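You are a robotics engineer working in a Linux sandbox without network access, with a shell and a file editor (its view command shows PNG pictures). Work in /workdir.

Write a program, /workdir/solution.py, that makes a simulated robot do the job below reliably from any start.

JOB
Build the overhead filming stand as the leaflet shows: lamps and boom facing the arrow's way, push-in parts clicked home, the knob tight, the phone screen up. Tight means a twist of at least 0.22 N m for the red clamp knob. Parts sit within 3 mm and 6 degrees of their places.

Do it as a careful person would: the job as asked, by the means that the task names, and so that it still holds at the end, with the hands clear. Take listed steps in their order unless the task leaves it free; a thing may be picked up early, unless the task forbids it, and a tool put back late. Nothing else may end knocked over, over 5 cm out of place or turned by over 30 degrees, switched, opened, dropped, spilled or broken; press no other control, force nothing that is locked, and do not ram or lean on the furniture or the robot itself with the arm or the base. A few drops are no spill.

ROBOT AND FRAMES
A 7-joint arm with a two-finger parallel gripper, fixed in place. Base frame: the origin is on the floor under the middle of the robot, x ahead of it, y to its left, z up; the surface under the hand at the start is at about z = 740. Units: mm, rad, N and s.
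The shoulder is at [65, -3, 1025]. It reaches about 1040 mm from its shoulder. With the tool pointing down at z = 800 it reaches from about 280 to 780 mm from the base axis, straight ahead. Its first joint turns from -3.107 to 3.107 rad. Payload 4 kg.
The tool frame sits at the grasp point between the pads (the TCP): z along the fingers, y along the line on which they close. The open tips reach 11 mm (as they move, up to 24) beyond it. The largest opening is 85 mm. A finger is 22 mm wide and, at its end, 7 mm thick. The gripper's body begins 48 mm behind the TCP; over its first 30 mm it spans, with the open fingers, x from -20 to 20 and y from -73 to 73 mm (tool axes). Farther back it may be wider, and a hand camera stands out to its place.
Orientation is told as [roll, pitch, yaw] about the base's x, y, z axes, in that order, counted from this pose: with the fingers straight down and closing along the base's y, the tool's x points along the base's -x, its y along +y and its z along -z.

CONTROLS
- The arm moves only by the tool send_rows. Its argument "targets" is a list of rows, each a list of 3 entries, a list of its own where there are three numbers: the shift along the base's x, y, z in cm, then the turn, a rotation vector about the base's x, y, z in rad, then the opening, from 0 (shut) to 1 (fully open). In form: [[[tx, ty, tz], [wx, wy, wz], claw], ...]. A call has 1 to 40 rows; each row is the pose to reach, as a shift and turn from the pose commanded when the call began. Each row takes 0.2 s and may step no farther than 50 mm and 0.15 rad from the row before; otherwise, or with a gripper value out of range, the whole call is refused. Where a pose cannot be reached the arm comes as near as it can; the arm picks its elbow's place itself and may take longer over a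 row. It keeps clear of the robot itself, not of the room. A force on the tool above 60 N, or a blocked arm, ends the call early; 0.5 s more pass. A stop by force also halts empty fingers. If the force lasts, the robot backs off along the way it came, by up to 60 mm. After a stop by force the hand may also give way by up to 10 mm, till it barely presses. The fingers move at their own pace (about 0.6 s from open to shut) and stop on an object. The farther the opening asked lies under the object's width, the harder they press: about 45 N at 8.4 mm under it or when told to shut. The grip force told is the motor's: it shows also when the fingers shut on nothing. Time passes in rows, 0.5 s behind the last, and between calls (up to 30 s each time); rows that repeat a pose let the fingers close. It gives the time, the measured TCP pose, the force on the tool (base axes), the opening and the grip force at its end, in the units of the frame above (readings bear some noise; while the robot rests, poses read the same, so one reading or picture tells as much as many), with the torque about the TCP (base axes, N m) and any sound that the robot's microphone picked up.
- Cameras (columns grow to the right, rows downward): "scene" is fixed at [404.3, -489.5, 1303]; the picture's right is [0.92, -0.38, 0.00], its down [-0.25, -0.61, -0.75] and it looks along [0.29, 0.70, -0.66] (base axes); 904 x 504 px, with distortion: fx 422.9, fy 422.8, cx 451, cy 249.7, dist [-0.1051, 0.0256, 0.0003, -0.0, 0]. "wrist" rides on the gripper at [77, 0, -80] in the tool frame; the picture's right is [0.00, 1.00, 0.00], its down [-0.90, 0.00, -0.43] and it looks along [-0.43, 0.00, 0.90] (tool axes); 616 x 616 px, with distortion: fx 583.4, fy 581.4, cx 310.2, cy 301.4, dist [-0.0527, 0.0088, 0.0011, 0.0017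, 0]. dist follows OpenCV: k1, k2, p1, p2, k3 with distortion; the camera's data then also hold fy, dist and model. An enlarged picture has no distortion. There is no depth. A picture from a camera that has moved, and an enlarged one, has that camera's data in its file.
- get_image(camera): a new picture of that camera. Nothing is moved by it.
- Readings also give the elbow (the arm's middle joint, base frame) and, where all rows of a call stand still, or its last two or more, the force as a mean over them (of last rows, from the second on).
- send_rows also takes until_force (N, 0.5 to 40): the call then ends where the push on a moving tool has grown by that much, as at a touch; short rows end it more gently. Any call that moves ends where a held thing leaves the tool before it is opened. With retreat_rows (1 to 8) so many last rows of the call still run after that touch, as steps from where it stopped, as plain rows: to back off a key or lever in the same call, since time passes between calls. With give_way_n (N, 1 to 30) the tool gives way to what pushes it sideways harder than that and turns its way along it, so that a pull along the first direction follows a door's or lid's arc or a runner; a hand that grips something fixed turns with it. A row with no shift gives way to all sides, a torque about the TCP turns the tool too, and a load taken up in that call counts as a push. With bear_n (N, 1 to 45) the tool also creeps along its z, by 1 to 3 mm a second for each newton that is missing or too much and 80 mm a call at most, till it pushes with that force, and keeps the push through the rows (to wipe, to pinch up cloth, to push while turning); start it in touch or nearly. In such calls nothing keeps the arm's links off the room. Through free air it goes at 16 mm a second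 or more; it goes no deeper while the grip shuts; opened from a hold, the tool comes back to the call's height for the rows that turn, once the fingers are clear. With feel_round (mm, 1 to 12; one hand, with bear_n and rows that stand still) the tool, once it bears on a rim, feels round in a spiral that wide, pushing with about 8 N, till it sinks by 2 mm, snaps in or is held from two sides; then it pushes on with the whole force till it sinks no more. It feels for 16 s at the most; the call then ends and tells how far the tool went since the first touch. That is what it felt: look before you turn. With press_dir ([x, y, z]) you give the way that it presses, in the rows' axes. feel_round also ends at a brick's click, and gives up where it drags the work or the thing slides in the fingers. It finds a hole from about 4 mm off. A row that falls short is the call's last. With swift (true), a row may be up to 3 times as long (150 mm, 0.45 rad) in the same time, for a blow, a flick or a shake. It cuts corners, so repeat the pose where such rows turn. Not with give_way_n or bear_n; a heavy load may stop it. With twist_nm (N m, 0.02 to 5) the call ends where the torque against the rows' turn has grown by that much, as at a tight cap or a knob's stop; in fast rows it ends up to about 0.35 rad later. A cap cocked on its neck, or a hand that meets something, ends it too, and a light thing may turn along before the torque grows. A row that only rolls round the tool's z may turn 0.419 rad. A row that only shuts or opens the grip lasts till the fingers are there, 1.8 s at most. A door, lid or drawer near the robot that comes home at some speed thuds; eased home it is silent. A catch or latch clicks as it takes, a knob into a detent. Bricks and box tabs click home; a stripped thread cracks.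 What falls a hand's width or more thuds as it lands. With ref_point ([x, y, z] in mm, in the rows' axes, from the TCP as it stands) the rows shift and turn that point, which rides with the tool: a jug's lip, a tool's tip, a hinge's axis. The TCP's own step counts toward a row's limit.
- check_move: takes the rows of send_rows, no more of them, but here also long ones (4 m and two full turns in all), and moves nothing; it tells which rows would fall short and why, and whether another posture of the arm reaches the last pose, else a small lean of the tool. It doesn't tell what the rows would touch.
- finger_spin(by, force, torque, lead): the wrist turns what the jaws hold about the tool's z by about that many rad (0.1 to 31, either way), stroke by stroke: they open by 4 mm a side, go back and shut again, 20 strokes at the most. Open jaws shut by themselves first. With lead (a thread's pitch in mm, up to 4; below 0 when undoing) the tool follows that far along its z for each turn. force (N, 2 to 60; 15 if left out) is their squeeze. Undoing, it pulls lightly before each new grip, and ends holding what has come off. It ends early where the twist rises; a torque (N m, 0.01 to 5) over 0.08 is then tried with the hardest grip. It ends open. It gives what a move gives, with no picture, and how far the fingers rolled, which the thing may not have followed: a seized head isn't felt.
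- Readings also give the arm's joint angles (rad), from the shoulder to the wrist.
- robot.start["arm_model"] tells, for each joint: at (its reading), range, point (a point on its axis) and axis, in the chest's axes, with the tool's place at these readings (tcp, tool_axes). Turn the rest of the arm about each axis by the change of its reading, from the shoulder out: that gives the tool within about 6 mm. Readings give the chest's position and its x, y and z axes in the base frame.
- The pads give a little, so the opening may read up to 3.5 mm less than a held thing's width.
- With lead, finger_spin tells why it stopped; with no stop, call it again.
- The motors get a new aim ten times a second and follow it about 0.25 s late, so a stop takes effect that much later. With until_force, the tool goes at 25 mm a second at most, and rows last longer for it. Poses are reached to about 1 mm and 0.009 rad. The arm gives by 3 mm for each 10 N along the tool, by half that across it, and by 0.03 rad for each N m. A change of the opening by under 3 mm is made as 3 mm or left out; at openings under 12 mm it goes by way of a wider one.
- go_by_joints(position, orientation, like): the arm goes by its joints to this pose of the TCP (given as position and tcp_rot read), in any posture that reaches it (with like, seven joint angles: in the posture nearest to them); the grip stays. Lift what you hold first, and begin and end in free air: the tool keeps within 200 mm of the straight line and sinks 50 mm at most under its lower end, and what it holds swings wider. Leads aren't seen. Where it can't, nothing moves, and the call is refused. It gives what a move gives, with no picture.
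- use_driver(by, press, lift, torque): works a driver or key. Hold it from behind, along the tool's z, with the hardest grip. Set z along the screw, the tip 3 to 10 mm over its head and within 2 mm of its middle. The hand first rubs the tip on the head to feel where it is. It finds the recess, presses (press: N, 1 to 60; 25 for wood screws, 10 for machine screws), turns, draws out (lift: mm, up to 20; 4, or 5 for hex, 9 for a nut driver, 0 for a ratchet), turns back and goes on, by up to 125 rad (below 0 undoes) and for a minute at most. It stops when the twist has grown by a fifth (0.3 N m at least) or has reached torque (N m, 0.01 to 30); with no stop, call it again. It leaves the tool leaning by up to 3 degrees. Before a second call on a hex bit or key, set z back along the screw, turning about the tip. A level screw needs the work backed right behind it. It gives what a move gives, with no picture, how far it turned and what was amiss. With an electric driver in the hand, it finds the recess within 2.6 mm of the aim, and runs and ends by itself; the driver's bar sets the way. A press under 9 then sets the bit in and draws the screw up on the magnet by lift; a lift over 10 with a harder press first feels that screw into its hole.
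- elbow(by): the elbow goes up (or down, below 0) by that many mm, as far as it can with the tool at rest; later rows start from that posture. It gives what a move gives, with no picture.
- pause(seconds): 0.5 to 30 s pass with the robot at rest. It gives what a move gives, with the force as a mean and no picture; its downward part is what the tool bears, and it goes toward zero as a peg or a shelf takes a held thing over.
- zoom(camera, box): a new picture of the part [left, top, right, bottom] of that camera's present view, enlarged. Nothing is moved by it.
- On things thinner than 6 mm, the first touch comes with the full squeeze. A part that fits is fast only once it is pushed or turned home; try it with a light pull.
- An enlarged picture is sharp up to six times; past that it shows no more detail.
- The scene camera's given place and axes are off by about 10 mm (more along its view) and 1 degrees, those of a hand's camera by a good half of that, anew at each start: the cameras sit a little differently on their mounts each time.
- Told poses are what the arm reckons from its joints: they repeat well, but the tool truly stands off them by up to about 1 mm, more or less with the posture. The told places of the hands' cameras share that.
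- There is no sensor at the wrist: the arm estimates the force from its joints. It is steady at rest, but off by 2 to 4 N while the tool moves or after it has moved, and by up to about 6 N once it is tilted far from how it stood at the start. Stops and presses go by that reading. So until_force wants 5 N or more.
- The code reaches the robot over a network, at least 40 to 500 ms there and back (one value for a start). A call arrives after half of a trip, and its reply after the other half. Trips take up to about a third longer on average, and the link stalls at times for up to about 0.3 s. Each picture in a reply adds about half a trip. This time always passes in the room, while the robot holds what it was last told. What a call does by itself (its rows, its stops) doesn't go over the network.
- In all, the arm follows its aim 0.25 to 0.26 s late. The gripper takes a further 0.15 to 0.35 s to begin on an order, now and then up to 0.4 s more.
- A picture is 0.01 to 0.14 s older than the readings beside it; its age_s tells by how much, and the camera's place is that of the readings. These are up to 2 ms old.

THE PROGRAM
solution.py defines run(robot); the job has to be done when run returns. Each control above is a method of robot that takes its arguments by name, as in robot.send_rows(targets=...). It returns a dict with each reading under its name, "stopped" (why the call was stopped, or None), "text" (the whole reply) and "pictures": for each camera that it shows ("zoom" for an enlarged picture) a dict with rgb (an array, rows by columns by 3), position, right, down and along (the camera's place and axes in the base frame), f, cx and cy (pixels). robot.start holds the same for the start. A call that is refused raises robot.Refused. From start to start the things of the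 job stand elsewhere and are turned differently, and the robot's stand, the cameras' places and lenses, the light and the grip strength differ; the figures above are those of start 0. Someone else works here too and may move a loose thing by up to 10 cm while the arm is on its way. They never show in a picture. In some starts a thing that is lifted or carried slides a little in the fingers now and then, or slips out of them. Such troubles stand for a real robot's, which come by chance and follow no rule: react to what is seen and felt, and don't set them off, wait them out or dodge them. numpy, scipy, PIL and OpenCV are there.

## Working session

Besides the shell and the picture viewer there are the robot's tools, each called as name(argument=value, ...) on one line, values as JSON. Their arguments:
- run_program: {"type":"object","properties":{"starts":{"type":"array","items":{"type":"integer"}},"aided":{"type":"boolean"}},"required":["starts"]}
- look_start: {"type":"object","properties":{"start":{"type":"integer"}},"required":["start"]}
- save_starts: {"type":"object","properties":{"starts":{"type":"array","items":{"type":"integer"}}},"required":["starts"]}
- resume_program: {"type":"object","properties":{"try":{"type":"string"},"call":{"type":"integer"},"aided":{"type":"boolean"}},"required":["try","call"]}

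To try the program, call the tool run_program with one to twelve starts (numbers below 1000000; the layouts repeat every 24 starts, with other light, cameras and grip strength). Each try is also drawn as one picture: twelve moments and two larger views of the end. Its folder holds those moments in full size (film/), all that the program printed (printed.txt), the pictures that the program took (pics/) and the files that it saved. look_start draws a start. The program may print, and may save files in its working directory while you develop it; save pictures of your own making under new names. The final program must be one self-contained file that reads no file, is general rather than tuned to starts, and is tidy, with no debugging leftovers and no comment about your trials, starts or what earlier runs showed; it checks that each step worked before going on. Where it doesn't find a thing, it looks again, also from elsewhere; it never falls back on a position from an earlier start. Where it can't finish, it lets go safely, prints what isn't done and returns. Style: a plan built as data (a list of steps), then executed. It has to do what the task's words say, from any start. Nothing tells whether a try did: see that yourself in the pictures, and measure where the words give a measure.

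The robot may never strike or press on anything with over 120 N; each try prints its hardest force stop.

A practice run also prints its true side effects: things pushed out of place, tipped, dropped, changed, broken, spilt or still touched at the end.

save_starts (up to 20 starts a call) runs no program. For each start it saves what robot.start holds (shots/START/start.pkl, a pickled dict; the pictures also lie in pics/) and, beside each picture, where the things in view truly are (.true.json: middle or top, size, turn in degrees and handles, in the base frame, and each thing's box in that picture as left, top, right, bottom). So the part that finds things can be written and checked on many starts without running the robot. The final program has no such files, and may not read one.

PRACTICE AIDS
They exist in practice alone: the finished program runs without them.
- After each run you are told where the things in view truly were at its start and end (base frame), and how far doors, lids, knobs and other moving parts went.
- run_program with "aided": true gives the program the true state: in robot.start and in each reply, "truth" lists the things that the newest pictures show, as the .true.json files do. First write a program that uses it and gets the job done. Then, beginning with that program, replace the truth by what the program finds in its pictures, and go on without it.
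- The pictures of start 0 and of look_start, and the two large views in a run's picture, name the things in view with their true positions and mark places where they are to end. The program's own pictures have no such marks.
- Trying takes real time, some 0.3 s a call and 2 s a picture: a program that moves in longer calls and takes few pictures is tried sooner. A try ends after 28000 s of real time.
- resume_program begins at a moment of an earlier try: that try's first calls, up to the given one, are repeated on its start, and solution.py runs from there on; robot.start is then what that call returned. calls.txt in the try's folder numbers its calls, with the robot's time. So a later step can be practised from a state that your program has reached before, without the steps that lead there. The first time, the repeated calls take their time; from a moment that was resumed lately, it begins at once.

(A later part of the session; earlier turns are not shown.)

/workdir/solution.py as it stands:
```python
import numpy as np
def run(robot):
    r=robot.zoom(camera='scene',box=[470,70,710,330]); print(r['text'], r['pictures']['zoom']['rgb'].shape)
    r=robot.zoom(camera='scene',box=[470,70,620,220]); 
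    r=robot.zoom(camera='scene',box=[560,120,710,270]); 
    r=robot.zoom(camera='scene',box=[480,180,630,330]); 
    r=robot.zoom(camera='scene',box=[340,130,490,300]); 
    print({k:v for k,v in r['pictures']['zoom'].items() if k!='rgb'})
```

View /workdir/runs/003_start0/pics/001_zoom.png

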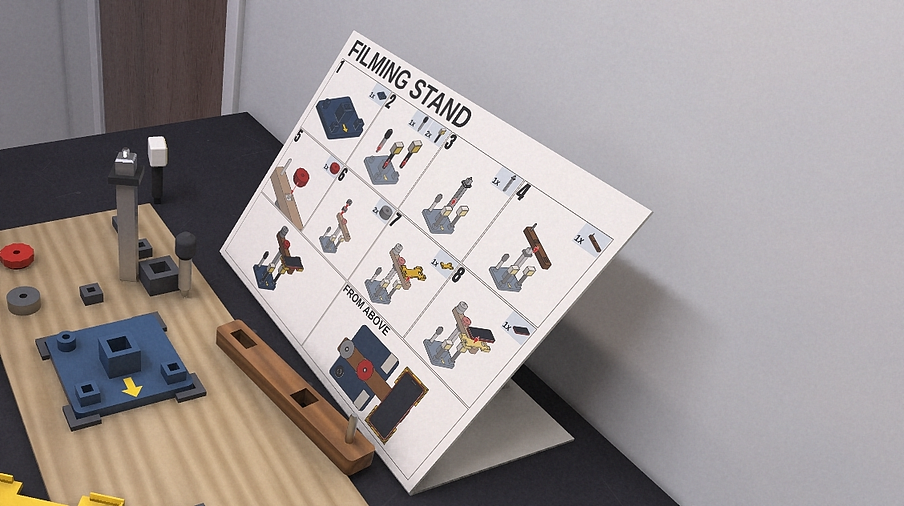

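View /workdir/runs/003_start0/pics/005_zoom.png

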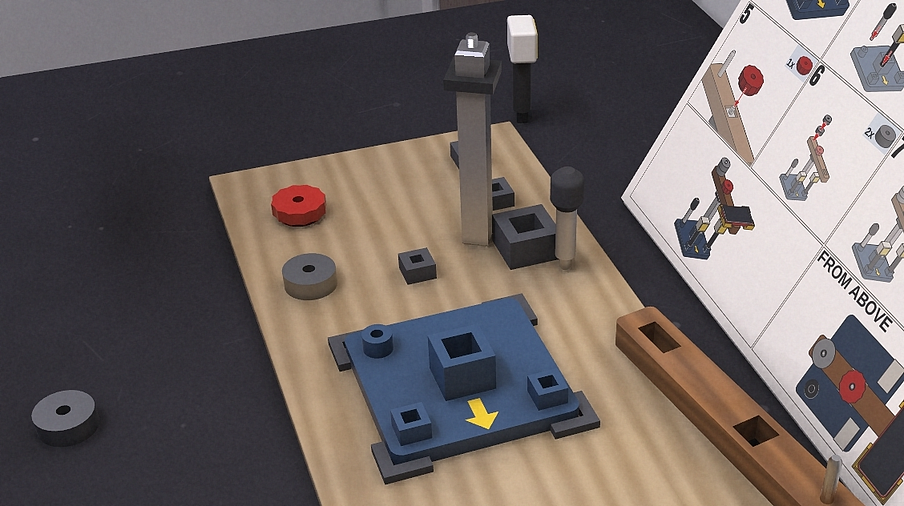

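View /workdir/runs/003_start0/film.png

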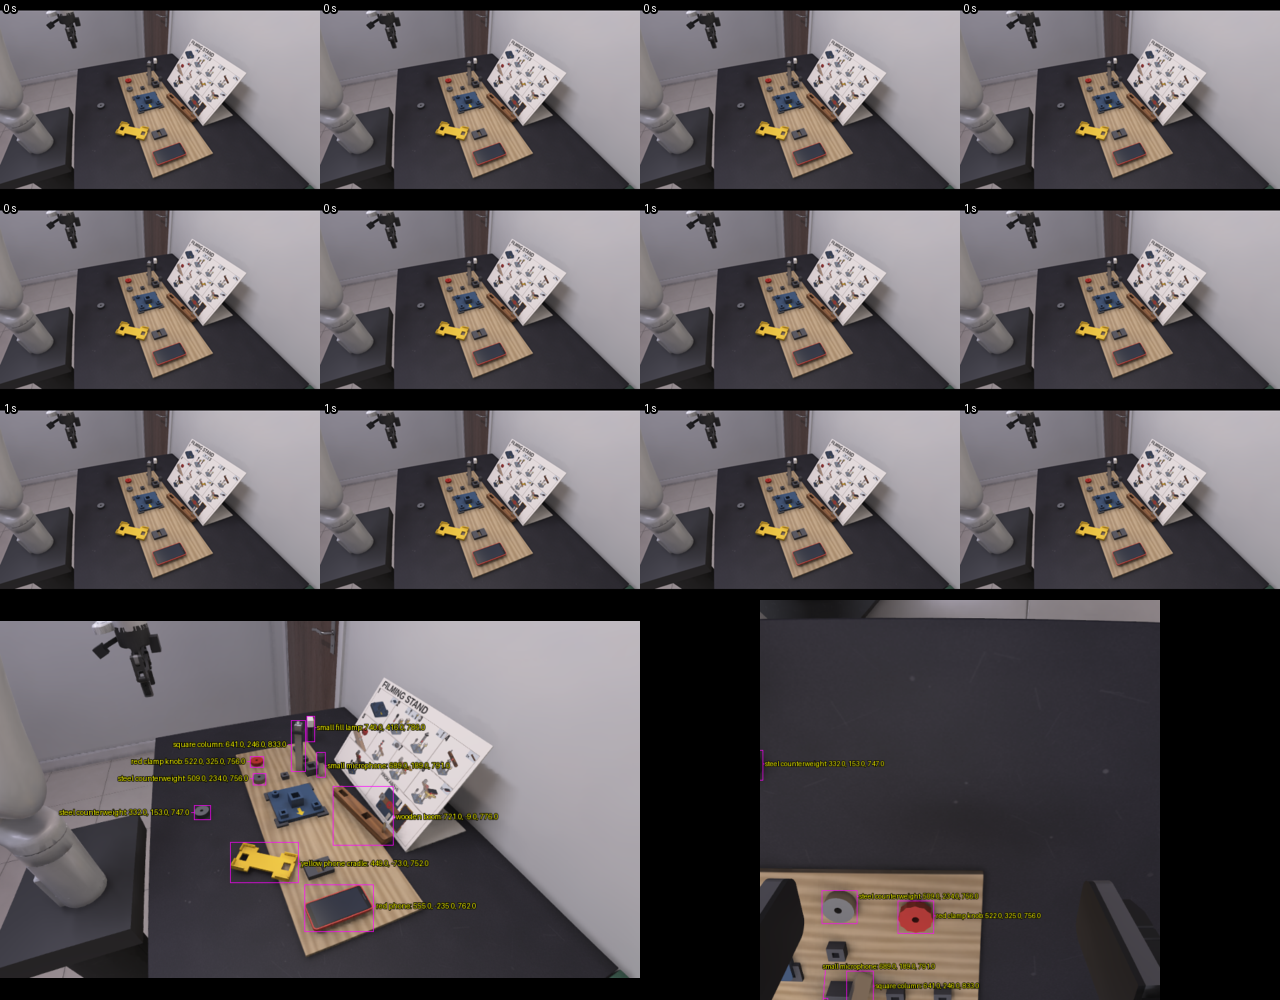

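```bash
cd /workdir; python3 - <<'E'
import json,pickle
for s in range(12):
    st=pickle.load(open(f'shots/{s}/start.pkl','rb'))
    print('start',s,st['position'],st['tcp_rot'],'scene',st['pictures']['scene']['position'],st['pictures']['scene']['f'],st['pictures']['scene']['rgb'].shape,'wrist f',st['pictures']['wrist']['f'],st['pictures']['wrist']['rgb'].shape, st['chest position'], st['joint angles'])
    for t in sorted(json.load(open(f'shots/{s}/pics/000_scene.true.json'))['things'],key=lambda t:t['name']):
        print('   ',t['name'][:22].ljust(22),t['centre'],t['size'],t['yaw'],t['tilt'],t['foot_top_z'],{k:v for k,v in t.items() if k not in('name','centre','size','yaw','tilt','foot_top_z','box')} or '')
E
```

```text
start 0 [273.5, 369.4, 1025.5] [0.0, 0.0, 0.0] scene [ 404.3 -489.5 1303. ] 422.9 (504, 904, 3) wrist f 583.4 (616, 616, 3) [-0.1, -0.0, 1024.9] [1.047, 0.304, 0.005, 1.56, -0.002, 1.276, 2.1]
    red clamp knob         [522.0, 325.0, 756.0] [42.0, 42.0, 14.0] -1.0 0 [749.0, 763.0] 
    red phone              [555.0, -235.0, 762.0] [58.0, 124.0, 8.0] -90.0 0 [758.0, 766.0] 
    small fill lamp        [740.0, 416.0, 786.0] [22.0, 36.0, 92.0] -15.0 0 [740.0, 832.0] 
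    small microphone       [689.0, 189.0, 791.0] [24.0, 24.0, 84.0] -54.0 0 [749.0, 833.0] 
    square column          [641.0, 246.0, 833.0] [34.0, 34.0, 168.0] 60.0 0 [749.0, 916.0] 
    steel counterweight    [332.0, 153.0, 747.0] [38.0, 36.0, 14.0] -160.0 0 [740.0, 754.0] 
    steel counterweight    [509.0, 234.0, 756.0] [38.0, 36.0, 14.0] -91.0 0 [749.0, 763.0] 
    wooden boom            [721.0, -9.0, 776.0] [222.0, 32.0, 54.0] 99.0 0 [749.0, 803.0] 
    yellow phone cradle    [449.0, -73.0, 752.0] [67.0, 133.0, 24.0] 54.0 0 [740.0, 764.0] 
start 1 [509.5, -188.5, 1037.0] [0.0, 0.0, -0.001] scene [ 402.   488.3 1303.5] 433.9 (504, 904, 3) wrist f 583.4 (616, 616, 3) [-0.0, 0.0, 1024.8] [-0.023, 0.475, 0.618, 1.339, -0.271, 1.414, -2.512]
    blue iron foot         [625.0, 43.0, 769.0] [124.0, 124.0, 40.0] -90.0 0 [749.0, 789.0] 
    filming stand parts bo [645.0, 5.0, 756.0] [700.0, 260.0, 33.0] -90.0 0 [740.0, 773.0] 
    red clamp knob         [635.0, 245.0, 756.0] [42.0, 42.0, 14.0] -90.0 0 [749.0, 763.0] 
    red phone              [605.0, -285.0, 762.0] [58.0, 124.0, 8.0] -90.0 0 [758.0, 766.0] 
    small fill lamp        [769.0, 324.0, 795.0] [22.0, 36.0, 92.0] -92.0 0 [749.0, 841.0] 
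    small fill lamp        [767.0, 244.0, 795.0] [22.0, 36.0, 92.0] -170.0 0 [749.0, 841.0] 
    small microphone       [754.0, 111.0, 791.0] [24.0, 24.0, 84.0] -70.0 0 [749.0, 833.0] 
    square column          [655.0, -69.0, 833.0] [34.0, 34.0, 168.0] 14.0 0 [749.0, 916.0] 
    steel counterweight    [555.0, 252.0, 756.0] [38.0, 36.0, 14.0] 88.0 0 [749.0, 763.0] 
    steel counterweight    [404.0, 157.0, 747.0] [38.0, 36.0, 14.0] -172.0 0 [740.0, 754.0] 
    wooden boom            [758.0, -62.0, 776.0] [222.0, 32.0, 54.0] 96.0 0 [749.0, 803.0] 
    yellow phone cradle    [557.0, -153.0, 761.0] [67.0, 133.0, 24.0] -32.0 2 [748.0, 774.0] 
start 2 [396.7, 232.8, 1098.7] [-0.002, -0.001, 0.0] scene [ 218.  -490.3 1461.5] 383.4 (504, 904, 3) wrist f 583.4 (616, 616, 3) [0.0, 0.0, 1024.7] [0.213, 0.271, -0.531, 1.412, 0.14, 1.494, 2.403]
    blue iron foot         [575.0, 43.0, 769.0] [124.0, 124.0, 40.0] -90.0 0 [749.0, 789.0] 
    red clamp knob         [472.0, 246.0, 756.0] [42.0, 42.0, 14.0] 29.0 0 [749.0, 763.0] 
    red phone              [555.0, -285.0, 762.0] [58.0, 124.0, 8.0] -90.0 0 [758.0, 766.0] 
    small fill lamp        [719.0, 373.0, 786.0] [22.0, 36.0, 92.0] 158.0 0 [740.0, 832.0] 
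    small fill lamp        [710.0, 286.0, 795.0] [22.0, 36.0, 92.0] 17.0 0 [749.0, 841.0] 
    small microphone       [582.0, 229.0, 791.0] [24.0, 24.0, 84.0] 141.0 0 [749.0, 833.0] 
    square column          [779.0, 55.0, 815.0] [34.0, 34.0, 168.0] -125.0 36 [733.0, 896.0] 
    steel counterweight    [533.0, 151.0, 756.0] [38.0, 36.0, 14.0] -136.0 0 [749.0, 763.0] 
    steel counterweight    [537.0, -75.0, 756.0] [38.0, 36.0, 14.0] 53.0 0 [749.0, 763.0] 
    wooden boom            [691.0, -131.0, 776.0] [222.0, 32.0, 54.0] -77.0 0 [749.0, 803.0] 
    yellow phone cradle    [511.0, -152.0, 761.0] [67.0, 133.0, 24.0] -90.0 3 [746.0, 777.0] 
start 3 [483.3, 249.8, 1011.0] [0.001, -0.002, 0.0] scene [  58.1 -488.8 1306.3] 392.2 (504, 904, 3) wrist f 583.4 (616, 616, 3) [0.1, -0.1, 1024.9] [0.257, 0.503, -0.45, 1.358, 0.218, 1.326, 2.431]
    blue iron foot         [625.0, 43.0, 769.0] [124.0, 124.0, 40.0] -90.0 0 [749.0, 789.0] 
    filming stand parts bo [645.0, 5.0, 756.0] [700.0, 260.0, 33.0] -90.0 0 [740.0, 773.0] 
    red clamp knob         [379.0, 142.0, 747.0] [42.0, 42.0, 14.0] -77.0 0 [740.0, 754.0] 
    red phone              [605.0, -285.0, 762.0] [58.0, 124.0, 8.0] -90.0 0 [758.0, 766.0] 
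    small fill lamp        [711.0, 262.0, 795.0] [22.0, 36.0, 92.0] -148.0 0 [749.0, 841.0] 
    small fill lamp        [759.0, 369.0, 786.0] [22.0, 36.0, 92.0] 162.0 0 [740.0, 832.0] 
    small microphone       [680.0, 193.0, 791.0] [24.0, 24.0, 84.0] -159.0 0 [749.0, 833.0] 
    square column          [740.0, 89.0, 833.0] [34.0, 34.0, 168.0] 69.0 0 [749.0, 916.0] 
    steel counterweight    [587.0, -70.0, 756.0] [38.0, 36.0, 14.0] -48.0 0 [749.0, 763.0] 
    steel counterweight    [509.0, 138.0, 754.0] [38.0, 36.0, 14.0] 95.0 25 [739.0, 769.0] 
    wooden boom            [740.0, -204.0, 776.0] [222.0, 32.0, 54.0] -90.0 0 [749.0, 803.0] 
    yellow phone cradle    [605.0, -180.0, 762.0] [67.0, 133.0, 24.0] -90.0 0 [750.0, 774.0] 
start 4 [421.3, 185.4, 1047.4] [0.002, 0.0, 0.002] scene [ 221.9 -488.  1300.6] 351.3 (504, 904, 3) wrist f 583.4 (616, 616, 3) [-0.1, 0.1, 1024.9] [0.005, 0.302, -0.627, 1.559, 0.18, 1.339, 2.492]
    blue iron foot         [575.0, -7.0, 769.0] [124.0, 124.0, 40.0] -90.0 0 [749.0, 789.0] 
    filming stand parts bo [595.0, -45.0, 756.0] [700.0, 260.0, 33.0] -90.0 0 [740.0, 773.0] 
    red clamp knob         [472.0, 187.0, 756.0] [42.0, 42.0, 14.0] -116.0 0 [749.0, 763.0] 
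    red phone              [555.0, -335.0, 762.0] [58.0, 124.0, 8.0] -90.0 0 [758.0, 766.0] 
    small fill lamp        [701.0, 201.0, 795.0] [22.0, 36.0, 92.0] 30.0 0 [749.0, 841.0] 
    small fill lamp        [732.0, 283.0, 786.0] [22.0, 36.0, 92.0] 154.0 0 [740.0, 832.0] 
    small microphone       [701.0, -71.0, 791.0] [24.0, 24.0, 84.0] 42.0 0 [749.0, 833.0] 
    square column          [701.0, 25.0, 833.0] [34.0, 34.0, 168.0] -122.0 0 [749.0, 916.0] 
    steel counterweight    [552.0, 116.0, 756.0] [38.0, 36.0, 14.0] -58.0 0 [749.0, 763.0] 
    steel counterweight    [474.0, 98.0, 756.0] [38.0, 36.0, 14.0] 21.0 0 [749.0, 763.0] 
    wooden boom            [637.0, -145.0, 776.0] [222.0, 32.0, 54.0] -169.0 0 [749.0, 803.0] 
    yellow phone cradle    [442.0, -169.0, 752.0] [67.0, 133.0, 24.0] 17.0 0 [740.0, 764.0] 
start 5 [488.9, -236.2, 988.7] [0.0, 0.003, 0.0] scene [ 397.2  641.5 1460.7] 383.9 (504, 904, 3) wrist f 583.4 (616, 616, 3) [0.1, -0.1, 1024.6] [-0.168, 0.504, 0.543, 1.436, -0.26, 1.278, -2.41]
    blue iron foot         [625.0, 43.0, 769.0] [124.0, 124.0, 40.0] -90.0 0 [749.0, 789.0] 
    filming stand parts bo [645.0, 5.0, 756.0] [700.0, 260.0, 33.0] -90.0 0 [740.0, 773.0] 
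    red clamp knob         [400.0, 128.0, 747.0] [42.0, 42.0, 14.0] 157.0 0 [740.0, 754.0] 
    red phone              [605.0, -285.0, 762.0] [58.0, 124.0, 8.0] -90.0 0 [758.0, 766.0] 
    small fill lamp        [687.0, 242.0, 795.0] [22.0, 36.0, 92.0] -55.0 0 [749.0, 841.0] 
    small fill lamp        [781.0, 272.0, 786.0] [22.0, 36.0, 92.0] 91.0 0 [740.0, 832.0] 
    small microphone       [759.0, -149.0, 791.0] [24.0, 24.0, 84.0] 171.0 0 [749.0, 833.0] 
    square column          [661.0, -58.0, 833.0] [34.0, 34.0, 168.0] -84.0 0 [749.0, 916.0] 
    steel counterweight    [535.0, 186.0, 756.0] [38.0, 36.0, 14.0] 33.0 0 [749.0, 763.0] 
    steel counterweight    [387.0, 209.0, 747.0] [38.0, 36.0, 14.0] 87.0 0 [740.0, 754.0] 
    wooden boom            [749.0, -9.0, 776.0] [222.0, 32.0, 54.0] -78.0 0 [749.0, 803.0] 
    yellow phone cradle    [584.0, -151.0, 761.0] [67.0, 133.0, 24.0] -169.0 4 [744.0, 778.0] 
start 6 [455.3, -297.2, 1061.8] [-0.002, -0.002, 0.0] scene [ 400.4 -641.  1460.8] 312.8 (504, 904, 3) wrist f 583.4 (616, 616, 3) [-0.0, 0.0, 1024.8] [-0.349, 0.464, 0.503, 1.244, -0.218, 1.482, -2.316]
    red clamp knob         [304.0, -546.0, 756.0] [42.0, 42.0, 14.0] 35.0 0 [749.0, 763.0] 
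    red phone              [-235.0, -505.0, 762.0] [58.0, 124.0, 8.0] -180.0 0 [758.0, 766.0] 
    small fill lamp        [413.0, -639.0, 786.0] [22.0, 36.0, 92.0] 0.0 0 [740.0, 832.0] 
    small fill lamp        [357.0, -653.0, 795.0] [22.0, 36.0, 92.0] -97.0 0 [749.0, 841.0] 
    small microphone       [263.0, -668.0, 791.0] [24.0, 24.0, 84.0] -39.0 0 [749.0, 833.0] 
    square column          [196.0, -547.0, 833.0] [34.0, 34.0, 168.0] -12.0 0 [749.0, 916.0] 
    steel counterweight    [224.0, -407.0, 753.0] [38.0, 36.0, 14.0] -38.0 22 [737.0, 770.0] 
    steel counterweight    [323.0, -453.0, 756.0] [38.0, 36.0, 14.0] 157.0 0 [749.0, 763.0] 
    wooden boom            [31.0, -646.0, 776.0] [222.0, 32.0, 54.0] -178.0 0 [749.0, 803.0] 
    yellow phone cradle    [-117.0, -409.0, 760.0] [67.0, 133.0, 24.0] 35.0 16 [728.0, 791.0] 
start 7 [448.9, 102.7, 1099.0] [0.0, -0.002, 0.002] scene [  59.1  490.9 1304.5] 409.0 (504, 904, 3) wrist f 583.4 (616, 616, 3) [0.0, 0.0, 1025.0] [-0.529, 0.433, -1.213, 1.422, 0.403, 1.559, 2.487]
    blue iron foot         [575.0, 43.0, 769.0] [124.0, 124.0, 40.0] -90.0 0 [749.0, 789.0] 
    filming stand parts bo [595.0, 5.0, 756.0] [700.0, 260.0, 33.0] -90.0 0 [740.0, 773.0] 
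    red clamp knob         [394.0, 266.0, 747.0] [42.0, 42.0, 14.0] 80.0 0 [740.0, 754.0] 
    red phone              [555.0, -285.0, 762.0] [58.0, 124.0, 8.0] -90.0 0 [758.0, 766.0] 
    small fill lamp        [670.0, 344.0, 795.0] [22.0, 36.0, 92.0] -11.0 0 [749.0, 841.0] 
    small fill lamp        [719.0, 295.0, 795.0] [22.0, 36.0, 92.0] 169.0 0 [749.0, 841.0] 
    small microphone       [706.0, 54.0, 791.0] [24.0, 24.0, 84.0] -65.0 0 [749.0, 833.0] 
    square column          [629.0, 174.0, 833.0] [34.0, 34.0, 168.0] -10.0 0 [749.0, 916.0] 
    steel counterweight    [518.0, 270.0, 756.0] [38.0, 36.0, 14.0] 102.0 0 [749.0, 763.0] 
    steel counterweight    [445.0, 151.0, 747.0] [38.0, 36.0, 14.0] 24.0 0 [740.0, 754.0] 
    wooden boom            [690.0, -204.0, 776.0] [222.0, 32.0, 54.0] -90.0 0 [749.0, 803.0] 
    yellow phone cradle    [447.0, -156.0, 752.0] [67.0, 133.0, 24.0] 48.0 0 [740.0, 764.0] 
start 8 [424.1, 37.9, 1084.6] [0.0, -0.002, 0.0] scene [  49.5 -490.5 1460.7] 353.3 (504, 904, 3) wrist f 583.4 (616, 616, 3) [-0.1, 0.0, 1024.9] [-0.871, 0.546, -1.581, 1.566, 0.548, 1.58, 2.435]
    blue iron foot         [575.0, -57.0, 769.0] [124.0, 124.0, 40.0] -90.0 0 [749.0, 789.0] 
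    filming stand parts bo [595.0, -95.0, 756.0] [700.0, 260.0, 33.0] -90.0 0 [740.0, 773.0] 
    red clamp knob         [599.0, 175.0, 756.0] [42.0, 42.0, 14.0] 93.0 0 [749.0, 763.0] 
    red phone              [555.0, -385.0, 762.0] [58.0, 124.0, 8.0] -90.0 0 [758.0, 766.0] 
    small fill lamp        [696.0, 267.0, 786.0] [22.0, 36.0, 92.0] 160.0 0 [740.0, 832.0] 
    small fill lamp        [715.0, 172.0, 795.0] [22.0, 36.0, 92.0] -38.0 0 [749.0, 841.0] 
    small microphone       [722.0, 48.0, 791.0] [24.0, 24.0, 84.0] 5.0 0 [749.0, 833.0] 
    square column          [691.0, 114.0, 833.0] [34.0, 34.0, 168.0] 12.0 0 [749.0, 916.0] 
    steel counterweight    [520.0, 58.0, 756.0] [38.0, 36.0, 14.0] -76.0 0 [749.0, 763.0] 
    steel counterweight    [514.0, 173.0, 756.0] [38.0, 36.0, 14.0] 23.0 0 [749.0, 763.0] 
    wooden boom            [690.0, -304.0, 776.0] [222.0, 32.0, 54.0] -90.0 0 [749.0, 803.0] 
    yellow phone cradle    [448.0, -215.0, 752.0] [67.0, 133.0, 24.0] 36.0 0 [740.0, 764.0] 
start 9 [425.8, -271.8, 992.2] [0.0, 0.0, 0.0] scene [ 230.5  646.1 1462.3] 331.2 (504, 904, 3) wrist f 583.4 (616, 616, 3) [0.1, 0.2, 1024.8] [-0.426, 0.4, 0.316, 1.546, -0.129, 1.216, -2.379]
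    blue iron foot         [575.0, 43.0, 769.0] [124.0, 124.0, 40.0] -90.0 0 [749.0, 789.0] 
    filming stand parts bo [595.0, 5.0, 756.0] [700.0, 260.0, 33.0] -90.0 0 [740.0, 773.0] 
    red clamp knob         [458.0, 128.0, 754.0] [42.0, 42.0, 14.0] 73.0 26 [736.0, 772.0] 
    red phone              [555.0, -285.0, 762.0] [58.0, 124.0, 8.0] -90.0 0 [758.0, 766.0] 
    small fill lamp        [610.0, 297.0, 759.0] [22.0, 36.0, 92.0] 149.0 87 [745.0, 773.0] 
    small fill lamp        [597.0, 544.0, 750.0] [22.0, 36.0, 92.0] 106.0 87 [736.0, 764.0] 
    small microphone       [721.0, 189.0, 791.0] [24.0, 24.0, 84.0] 99.0 0 [749.0, 833.0] 
    square column          [691.0, 29.0, 833.0] [34.0, 34.0, 168.0] 66.0 0 [749.0, 916.0] 
    steel counterweight    [517.0, 260.0, 756.0] [38.0, 36.0, 14.0] 130.0 0 [749.0, 763.0] 
    steel counterweight    [431.0, 209.0, 747.0] [38.0, 36.0, 14.0] -14.0 0 [740.0, 754.0] 
    wooden boom            [690.0, -204.0, 776.0] [222.0, 32.0, 54.0] -90.0 0 [749.0, 803.0] 
    yellow phone cradle    [446.0, -167.0, 752.0] [67.0, 133.0, 24.0] 25.0 0 [740.0, 764.0] 
start 10 [296.3, 352.3, 1040.9] [0.002, 0.0, 0.0] scene [ 407.9  493.6 1301.7] 306.5 (504, 904, 3) wrist f 583.4 (616, 616, 3) [-0.1, -0.1, 1024.9] [0.956, 0.288, -0.028, 1.534, 0.007, 1.319, 2.157]
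    red clamp knob         [600.0, 164.0, 756.0] [42.0, 42.0, 14.0] -37.0 0 [749.0, 763.0] 
    red phone              [555.0, -385.0, 762.0] [58.0, 124.0, 8.0] -90.0 0 [758.0, 766.0] 
    small fill lamp        [684.0, 164.0, 795.0] [22.0, 36.0, 92.0] -93.0 0 [749.0, 841.0] 
    small fill lamp        [738.0, 185.0, 786.0] [22.0, 36.0, 92.0] 145.0 0 [740.0, 832.0] 
    small microphone       [696.0, 45.0, 791.0] [24.0, 24.0, 84.0] 96.0 0 [749.0, 833.0] 
    square column          [712.0, 104.0, 833.0] [34.0, 34.0, 168.0] 85.0 0 [749.0, 916.0] 
    steel counterweight    [447.0, 107.0, 751.0] [38.0, 36.0, 14.0] 87.0 15 [740.0, 763.0] 
    steel counterweight    [398.0, 208.0, 747.0] [38.0, 36.0, 14.0] -123.0 0 [740.0, 754.0] 
    wooden boom            [696.0, -142.0, 776.0] [222.0, 32.0, 54.0] 97.0 0 [749.0, 803.0] 
    yellow phone cradle    [541.0, -232.0, 761.0] [67.0, 133.0, 24.0] 45.0 2 [747.0, 776.0] 
start 11 [299.6, 300.7, 1041.0] [0.0, 0.0, 0.0] scene [  62.5 -494.1 1306.7] 399.1 (504, 904, 3) wrist f 583.4 (616, 616, 3) [-0.1, -0.1, 1024.8] [0.812, 0.201, -0.103, 1.651, 0.021, 1.292, 2.224]
    red clamp knob         [345.0, 179.0, 747.0] [42.0, 42.0, 14.0] -109.0 0 [740.0, 754.0] 
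    red phone              [555.0, -285.0, 762.0] [58.0, 124.0, 8.0] -90.0 0 [758.0, 766.0] 
    small fill lamp        [618.0, 243.0, 795.0] [22.0, 36.0, 92.0] 122.0 0 [749.0, 841.0] 
    small fill lamp        [678.0, 363.0, 786.0] [22.0, 36.0, 92.0] -73.0 0 [740.0, 832.0] 
    small microphone       [664.0, -53.0, 791.0] [24.0, 24.0, 84.0] -76.0 0 [749.0, 833.0] 
    square column          [600.0, -59.0, 833.0] [34.0, 34.0, 168.0] 111.0 0 [749.0, 916.0] 
    steel counterweight    [471.0, 178.0, 756.0] [38.0, 36.0, 14.0] -107.0 0 [749.0, 763.0] 
    steel counterweight    [543.0, 240.0, 756.0] [38.0, 36.0, 14.0] -162.0 0 [749.0, 763.0] 
    wooden boom            [708.0, -206.0, 776.0] [222.0, 32.0, 54.0] -84.0 0 [749.0, 803.0] 
    yellow phone cradle    [492.0, -174.0, 761.0] [67.0, 133.0, 24.0] 110.0 2 [747.0, 775.0] 
```

```bash
cd /workdir; cat > dev/geo.py <<'E'
import numpy as np, cv2, json, pickle
from PIL import Image
def load(path):
    c=json.load(open(path.replace('.png','.json')))
    for k in ('position','right','down','along'): c[k]=np.array(c[k],float)
    c['rgb']=np.array(Image.open(path).convert('RGB'))
    return c
def Kd(c):
    K=np.array([[c['f'],0,c['cx']],[0,c.get('fy',c['f']),c['cy']],[0,0,1.]])
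    return K,np.array(c.get('dist',[0,0,0,0,0]),float)
def ray(c,uv):
    K,d=Kd(c)
    p=cv2.undistortPoints(np.array(uv,float).reshape(-1,1,2),K,d).reshape(-1,2)
    return p[:,:1]*c['right']+p[:,1:]*c['down']+c['along']
def onz(c,uv,z):
    r=ray(c,uv); t=(z-c['position'][2])/r[:,2]
    return c['position']+r*t[:,None]
def proj(c,P):
    K,d=Kd(c)
    Q=(np.array(P,float).reshape(-1,3)-c['position'])@np.array([c['right'],c['down'],c['along']]).T
    return cv2.projectPoints(Q,np.zeros(3),np.zeros(3),K,d)[0].reshape(-1,2)
E
python3 - <<'E'
import sys; sys.path.insert(0,'dev')
from geo import *
c=load('runs/003_start0/pics/001_zoom.png')
print(onz(c,[[220,252],[412,493],[574,438]],740))
for z in (900,950,1000): print(z,onz(c,[[354,31],[652,211]],z))
E
```

```text
[[ 772.34130117  270.5874626   740.        ]
 [ 770.77635416 -152.18328237  740.        ]
 [ 956.46959464 -155.66629193  740.        ]]
900 [[1097.03106096  513.47242107  900.        ]
 [1093.99418429  -42.77357537  900.        ]]
950 [[1011.08427921  389.03415543  950.        ]
 [1008.42418624  -98.19869009  950.        ]]
1000 [[ 925.13749745  264.59588978 1000.        ]
 [ 922.85418819 -153.62380481 1000.        ]]
```

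```bash
cd /workdir; cat > dev/base.py <<'E'
import numpy as np, time
from scipy.spatial.transform import Rotation as Rot
R0=np.diag([-1.,1,-1])
def rpy(r,p,y): return Rot.from_euler('xyz',[r,p,y]).as_matrix()@R0
class Arm:
    def __init__(s,robot):
        s.r=robot; s.last=robot.start; s.claw=1.0
        s.p=np.array(robot.start['position'],float); s.R=rpy(*robot.start['tcp_rot'])
    def sync(s):
        s.p=np.array(s.last['position'],float); s.R=rpy(*s.last['tcp_rot'])
    def move(s,p,R=None,claw=None,step=45,hold=0,**kw):
        p=np.array(p,float); R=s.R if R is None else R
        if claw is not None: s.claw=claw
        d=p-s.p; w=Rot.from_matrix(R@s.R.T).as_rotvec()
        n=int(max(1,np.ceil(np.linalg.norm(d)/step),np.ceil(np.linalg.norm(w)/0.14)))
        rows=[[list(d*k/n/10),list(w*k/n),s.claw] for k in range(1,n+1)]
        rows+=[rows[-1]]*hold
        r=s.r.send_rows(targets=rows,**kw); s.last=r
        s.p=p;s.R=R
        if r['stopped']: s.sync()
        return r
    def cam_to(s,pos,R):
        return s.move(np.array(pos)-R@np.array([77,0,-80.]),R)
E
cat dev/base.py > solution.py; cat >> solution.py <<'E'
def run(robot):
    a=Arm(robot)
    a.move([400,200,1100])
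    r=a.cam_to([500,59,1100],rpy(0,-0.55,0)); print(r['text']); print(r.keys(), r['pictures'].keys())
    r=robot.get_image(camera='wrist'); print(r['text'])
    for i in range(3):
        for j in range(3):
            r=robot.zoom(camera='wrist',box=[30+j*180,110+i*130,30+j*180+200,110+i*130+200]); print(r['text'])
E
```

```text
(no output)
```

run_program(starts=[0], aided=true)

```text
start 0: the program ran to its end; ended at 7 s after 12 calls; force stops 0; side effects: none; picture: runs/004_start0/film.png
truly, at the start (base frame, mm): steel counterweight middle [332.0, 153.0, 747.0], turned -160.0 degrees; steel counterweight middle [509.0, 234.0, 756.0], turned -91.0 degrees; wooden boom middle [721.0, -9.0, 776.0], turned 99.0 degrees; red phone middle [555.0, -235.0, 762.0], turned -90.0 degrees; small fill lamp middle [740.0, 416.0, 786.0], turned -15.0 degrees; small microphone middle [689.0, 189.0, 791.0], turned -54.0 degrees; square column middle [641.0, 246.0, 833.0], turned 60.0 degrees; red clamp knob middle [522.0, 325.0, 756.0], turned -1.0 degrees; yellow phone cradle middle [449.0, -73.0, 752.0], turned 54.0 degrees
truly, at the end (base frame, mm): steel counterweight middle [332.0, 153.0, 747.0], turned -160.0 degrees; steel counterweight middle [509.0, 234.0, 756.0], turned -91.0 degrees; wooden boom middle [721.0, -9.0, 776.0], turned 99.0 degrees; red phone middle [555.0, -235.0, 762.0], turned -90.0 degrees; small fill lamp middle [740.0, 416.0, 786.0], turned -15.0 degrees; small microphone middle [689.0, 189.0, 791.0], turned -54.0 degrees; square column middle [641.0, 246.0, 833.0], turned 60.0 degrees; red clamp knob middle [522.0, 325.0, 756.0], turned -1.0 degrees; yellow phone cradle middle [449.0, -73.0, 752.0],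 turned 54.0 degrees; blue iron foot middle [575.0, 93.0, 769.0], turned -90.0 degrees; filming stand parts board middle [595.0, 55.0, 756.0], turned -90.0 degrees; filming stand leaflet middle [865.0, 55.0, 873.0], turned -90.0 degrees
t: 4.3
position: [607.6, 59.1, 1071.7]
tcp_rot: [0.002, -0.547, 0.0]
wrist_force: [-3.4, 1.0, -0.4]
ft_torque: [0.09, -0.5, -0.03]
finger_gap: 85.3
grip_force: 0.2
joint angles: [0.367, 0.222, 0.276, 1.677, -0.005, 0.709, 3.032]
elbow: [150.1, 28.2, 1434.9]
joints allow a turn about the tool's z of: [6.283, -0.175]
chest position: [-0.1, -0.0, 1024.9]
chest axes: [[1.0, 0.0, 0.0], [0.0, 1.0, 0.0], [0.0, 0.0, 1.0]]
dict_keys(['stopped', 'text', 't', 'position', 'tcp_rot', 'wrist_force', 'ft_torque', 'finger_gap', 'grip_force', 'joint angles', 'elbow', "joints allow a turn about the tool's z of", 'chest position', 'chest axes', 'truth', 'pictures']) dict_keys([])
taken
2.99 times; it has an f, cx and cy of its own
3.04 times; it has an f, cx and cy of its own
3.02 times; it has an f, cx and cy of its own
3.01 times; it has an f, cx and cy of its own
3.06 times; it has an f, cx and cy of its own
3.03 times; it has an f, cx and cy of its own
2.98 times; it has an f, cx and cy of its own
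3.02 times; it has an f, cx and cy of its own
2.99 times; it has an f, cx and cy of its own
```

```bash
cd /workdir; ls runs/004_start0/pics; python3 - <<'E'
from PIL import Image
import glob
fs=sorted(glob.glob('runs/004_start0/pics/*zoom.png'))
w=[f for f in sorted(glob.glob('runs/004_start0/pics/*wrist.png'))][-1]
Image.open(w).rotate(180).save('dev/a.png')
M=Image.new('RGB',(616*3,616*3))
for k,f in enumerate(fs):
    M.paste(Image.open(f),((k%3)*616,(k//3)*616))
M.rotate(180).save('dev/b.png')
E
```

```text
000_scene.json
000_scene.png
000_wrist.json
000_wrist.png
003_wrist.json
003_wrist.png
004_zoom.json
004_zoom.png
005_zoom.json
005_zoom.png
007_zoom.json
007_zoom.png
008_zoom.json
008_zoom.png
009_zoom.json
009_zoom.png
010_zoom.json
010_zoom.png
011_zoom.json
011_zoom.png
012_zoom.json
012_zoom.png
013_zoom.json
013_zoom.png
```

View /workdir/dev/a.png

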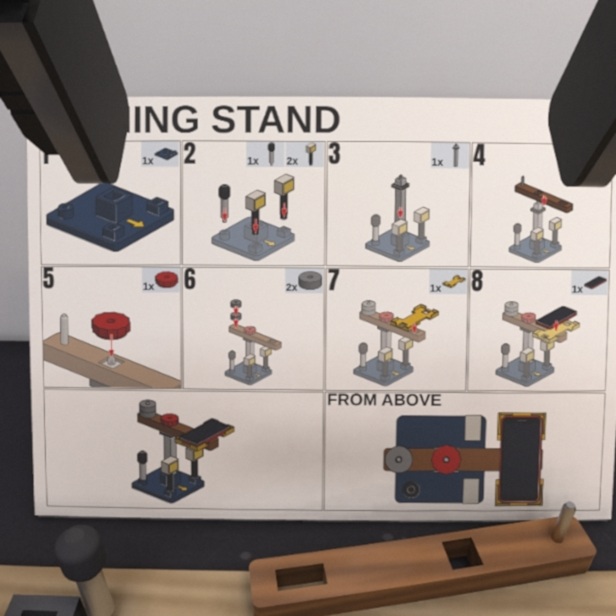

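View /workdir/dev/b.png

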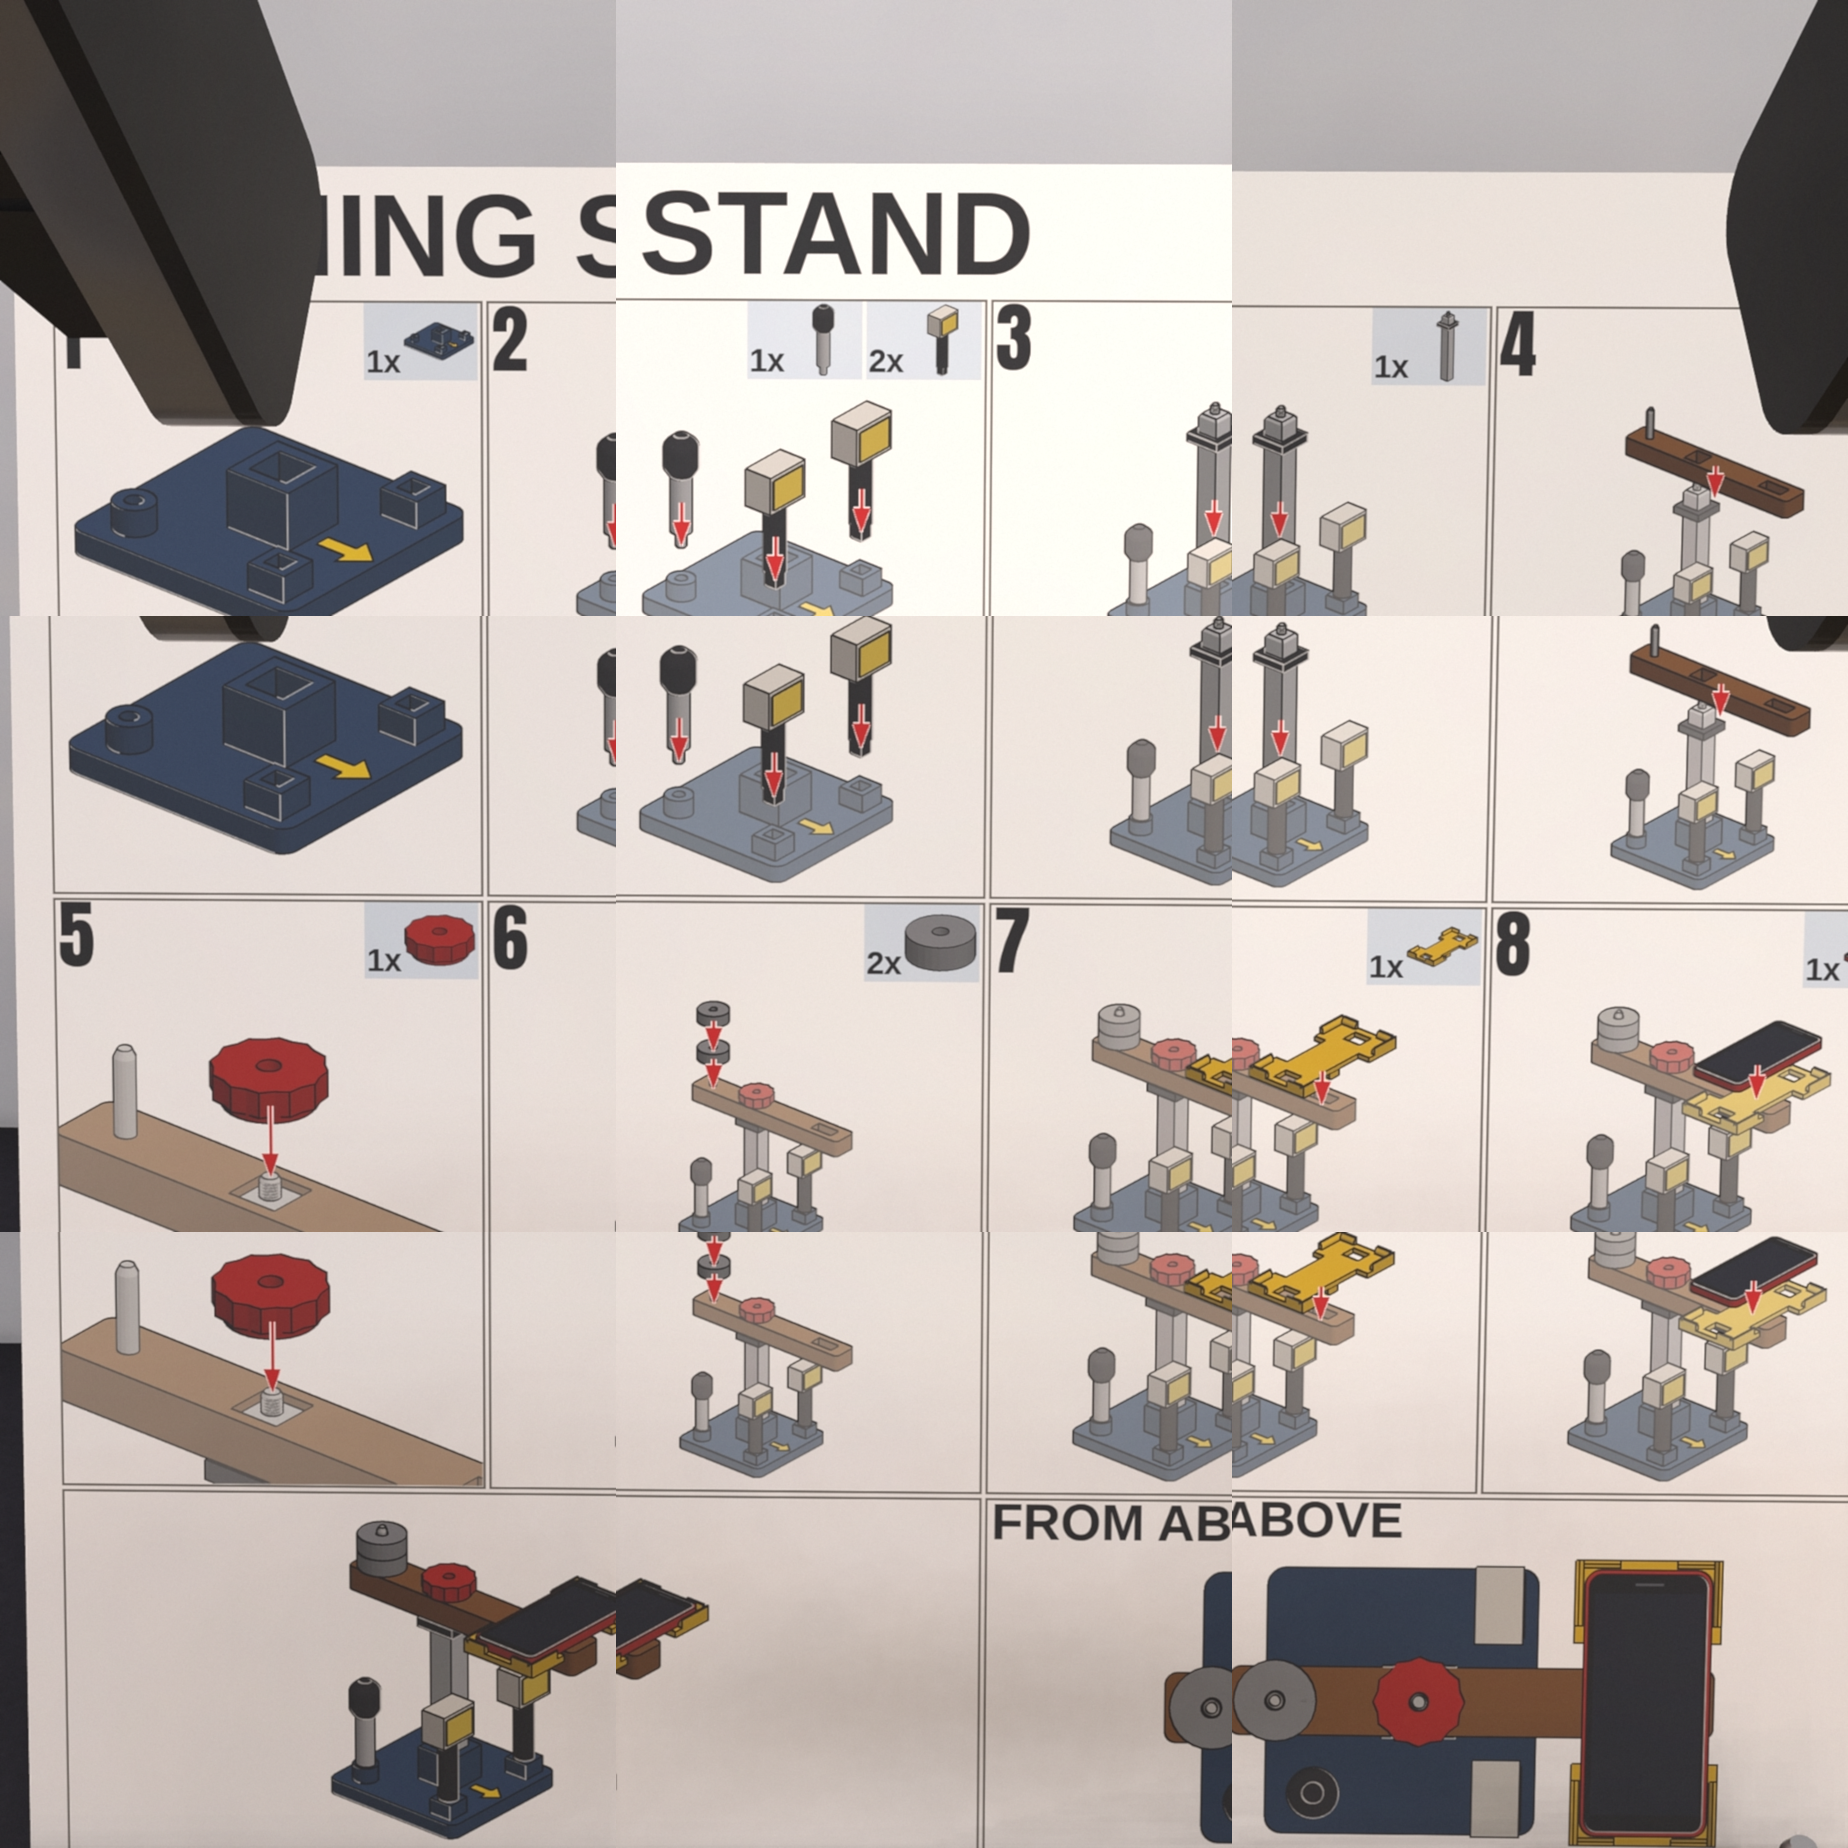

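```bash
cd /workdir; cat >> dev/base.py <<'E'
CAM_T=np.array([77,0,-80.]); CAM_PITCH=np.arctan2(0.43,0.9026)
def view_pose(target,dist,az,off):
    """camera looks at target, heading az, off rad from straight down"""
    R=Rot.from_euler('z',az).as_matrix()@rpy(0,CAM_PITCH-off,0)
    al=np.array([np.sin(off)*np.cos(az),np.sin(off)*np.sin(az),-np.cos(off)])
    return np.array(target)-dist*al-R@CAM_T,R
def zoom_at(robot,a,P,rad):
    cp=a.p+a.R@CAM_T
    ax=np.array([[0,1,0],[-0.9026,0,-0.4304],[-0.4304,0,0.9026]])@a.R.T
    q=ax@(np.array(P)-cp); u=310+583*q[0]/q[2]; v=301+581*q[1]/q[2]; h=max(52,583*rad/q[2])
    u=np.clip(u,h,615-h);v=np.clip(v,h,615-h)
    return robot.zoom(camera='wrist',box=[int(u-h),int(v-h),int(u+h),int(v+h)])
E
cat dev/base.py > solution.py; cat >> solution.py <<'E'
def run(robot):
    a=Arm(robot)
    a.move([450,150,1100])
    F=[575,93,770]
    def go(t,d,az,off):
        p,R=view_pose(t,d,az,off)
        pm=p.copy(); pm[2]=max(p[2],1050)
        a.move([a.p[0],a.p[1],max(a.p[2],1050)])
        r=robot.go_by_joints(position=list(pm),orientation=list(Rot.from_matrix(R@R0.T).as_euler('xyz')))
        a.last=r; a.p=pm;a.R=R
        r=a.move(p,R,hold=2); print(np.round(p),r['position'],r['tcp_rot'],r['joint angles'],r['stopped'])
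    for az,off in [(0,0.0),(0.3,0.6),(np.pi/2,0.6),(np.pi,0.35),(-np.pi/2,0.5)]:
        go(F,330,az,off); robot.get_image(camera='wrist'); zoom_at(robot,a,F,85)
    robot.zoom(camera='scene',box=[300,0,600,170])
    go([690,260,800],380,0.6,1.0); robot.get_image(camera='wrist')
    for P,r in [([641,246,833],100),([641,246,895],30),([641,246,765],30),([689,189,791],55),([740,416,786],55)]: zoom_at(robot,a,P,r)
    go([690,300,800],300,0.4,0.1); robot.get_image(camera='wrist')
    for P,r in [([641,246,895],30),([720,330,790],90)]: zoom_at(robot,a,P,r)
    go([515,280,756],260,0.4,0.8); robot.get_image(camera='wrist')
    for P,r in [([522,325,756],30),([509,234,756],30)]: zoom_at(robot,a,P,r)
    go([721,-9,776],330,0.1,0.7); robot.get_image(camera='wrist'); zoom_at(robot,a,[721,-9,776],120)
    go([721,-9,776],330,0.1,0.1); robot.get_image(camera='wrist'); zoom_at(robot,a,[721,-9,776],120)
    go([449,-73,752],300,0.1,0.0); robot.get_image(camera='wrist'); zoom_at(robot,a,[449,-73,752],80)
    go([449,-73,752],300,-1.0,0.9); robot.get_image(camera='wrist'); zoom_at(robot,a,[449,-73,752],80)
    go([555,-235,762],300,-0.3,0.9); robot.get_image(camera='wrist'); zoom_at(robot,a,[555,-235,762],80)
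    go([555,-235,762],300,-1.4,1.0); robot.get_image(camera='wrist'); zoom_at(robot,a,[555,-235,762],80)
E
```

```text
(no output)
```

run_program(starts=[0], aided=true)

```text
start 0: the program crashed; ended at 5 s after 3 calls; force stops 0; side effects: none; picture: runs/005_start0/film.png
truly, at the start (base frame, mm): steel counterweight middle [332.0, 153.0, 747.0], turned -160.0 degrees; steel counterweight middle [509.0, 234.0, 756.0], turned -91.0 degrees; wooden boom middle [721.0, -9.0, 776.0], turned 99.0 degrees; red phone middle [555.0, -235.0, 762.0], turned -90.0 degrees; small fill lamp middle [740.0, 416.0, 786.0], turned -15.0 degrees; small microphone middle [689.0, 189.0, 791.0], turned -54.0 degrees; square column middle [641.0, 246.0, 833.0], turned 60.0 degrees; red clamp knob middle [522.0, 325.0, 756.0], turned -1.0 degrees; yellow phone cradle middle [449.0, -73.0, 752.0], turned 54.0 degrees
truly, at the end (base frame, mm): steel counterweight middle [332.0, 153.0, 747.0], turned -160.0 degrees; steel counterweight middle [509.0, 234.0, 756.0], turned -91.0 degrees; wooden boom middle [721.0, -9.0, 776.0], turned 99.0 degrees; red phone middle [555.0, -235.0, 762.0], turned -90.0 degrees; small fill lamp middle [740.0, 416.0, 786.0], turned -15.0 degrees; small fill lamp middle [941.0, 283.0, 750.0], turned -1.0 degrees; small microphone middle [689.0, 189.0, 791.0], turned -54.0 degrees; square column middle [641.0, 246.0, 833.0], turned 60.0 degrees; red clamp knob middle [522.0, 325.0, 756.0], turned -1.0 degrees; yellow phone cradle middle [449.0, -73.0, 752.0], turned 54.0 degrees; blue iron foot middle [575.0, 93.0, 769.0], turned -90.0 degrees; filming stand parts board middle [595.0, 55.0, 756.0], turned -90.0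 degrees
Traceback (most recent call last):
  File "solution.py", line 48, in run
    go(F,330,az,off); robot.get_image(camera='wrist'); zoom_at(robot,a,F,85)
    ~~^^^^^^^^^^^^^^
  File "solution.py", line 44, in go
    r=robot.go_by_joints(position=list(pm),orientation=list(Rot.from_matrix(R@R0.T).as_euler('xyz')))
Refused: it found no way there; nothing moved
```

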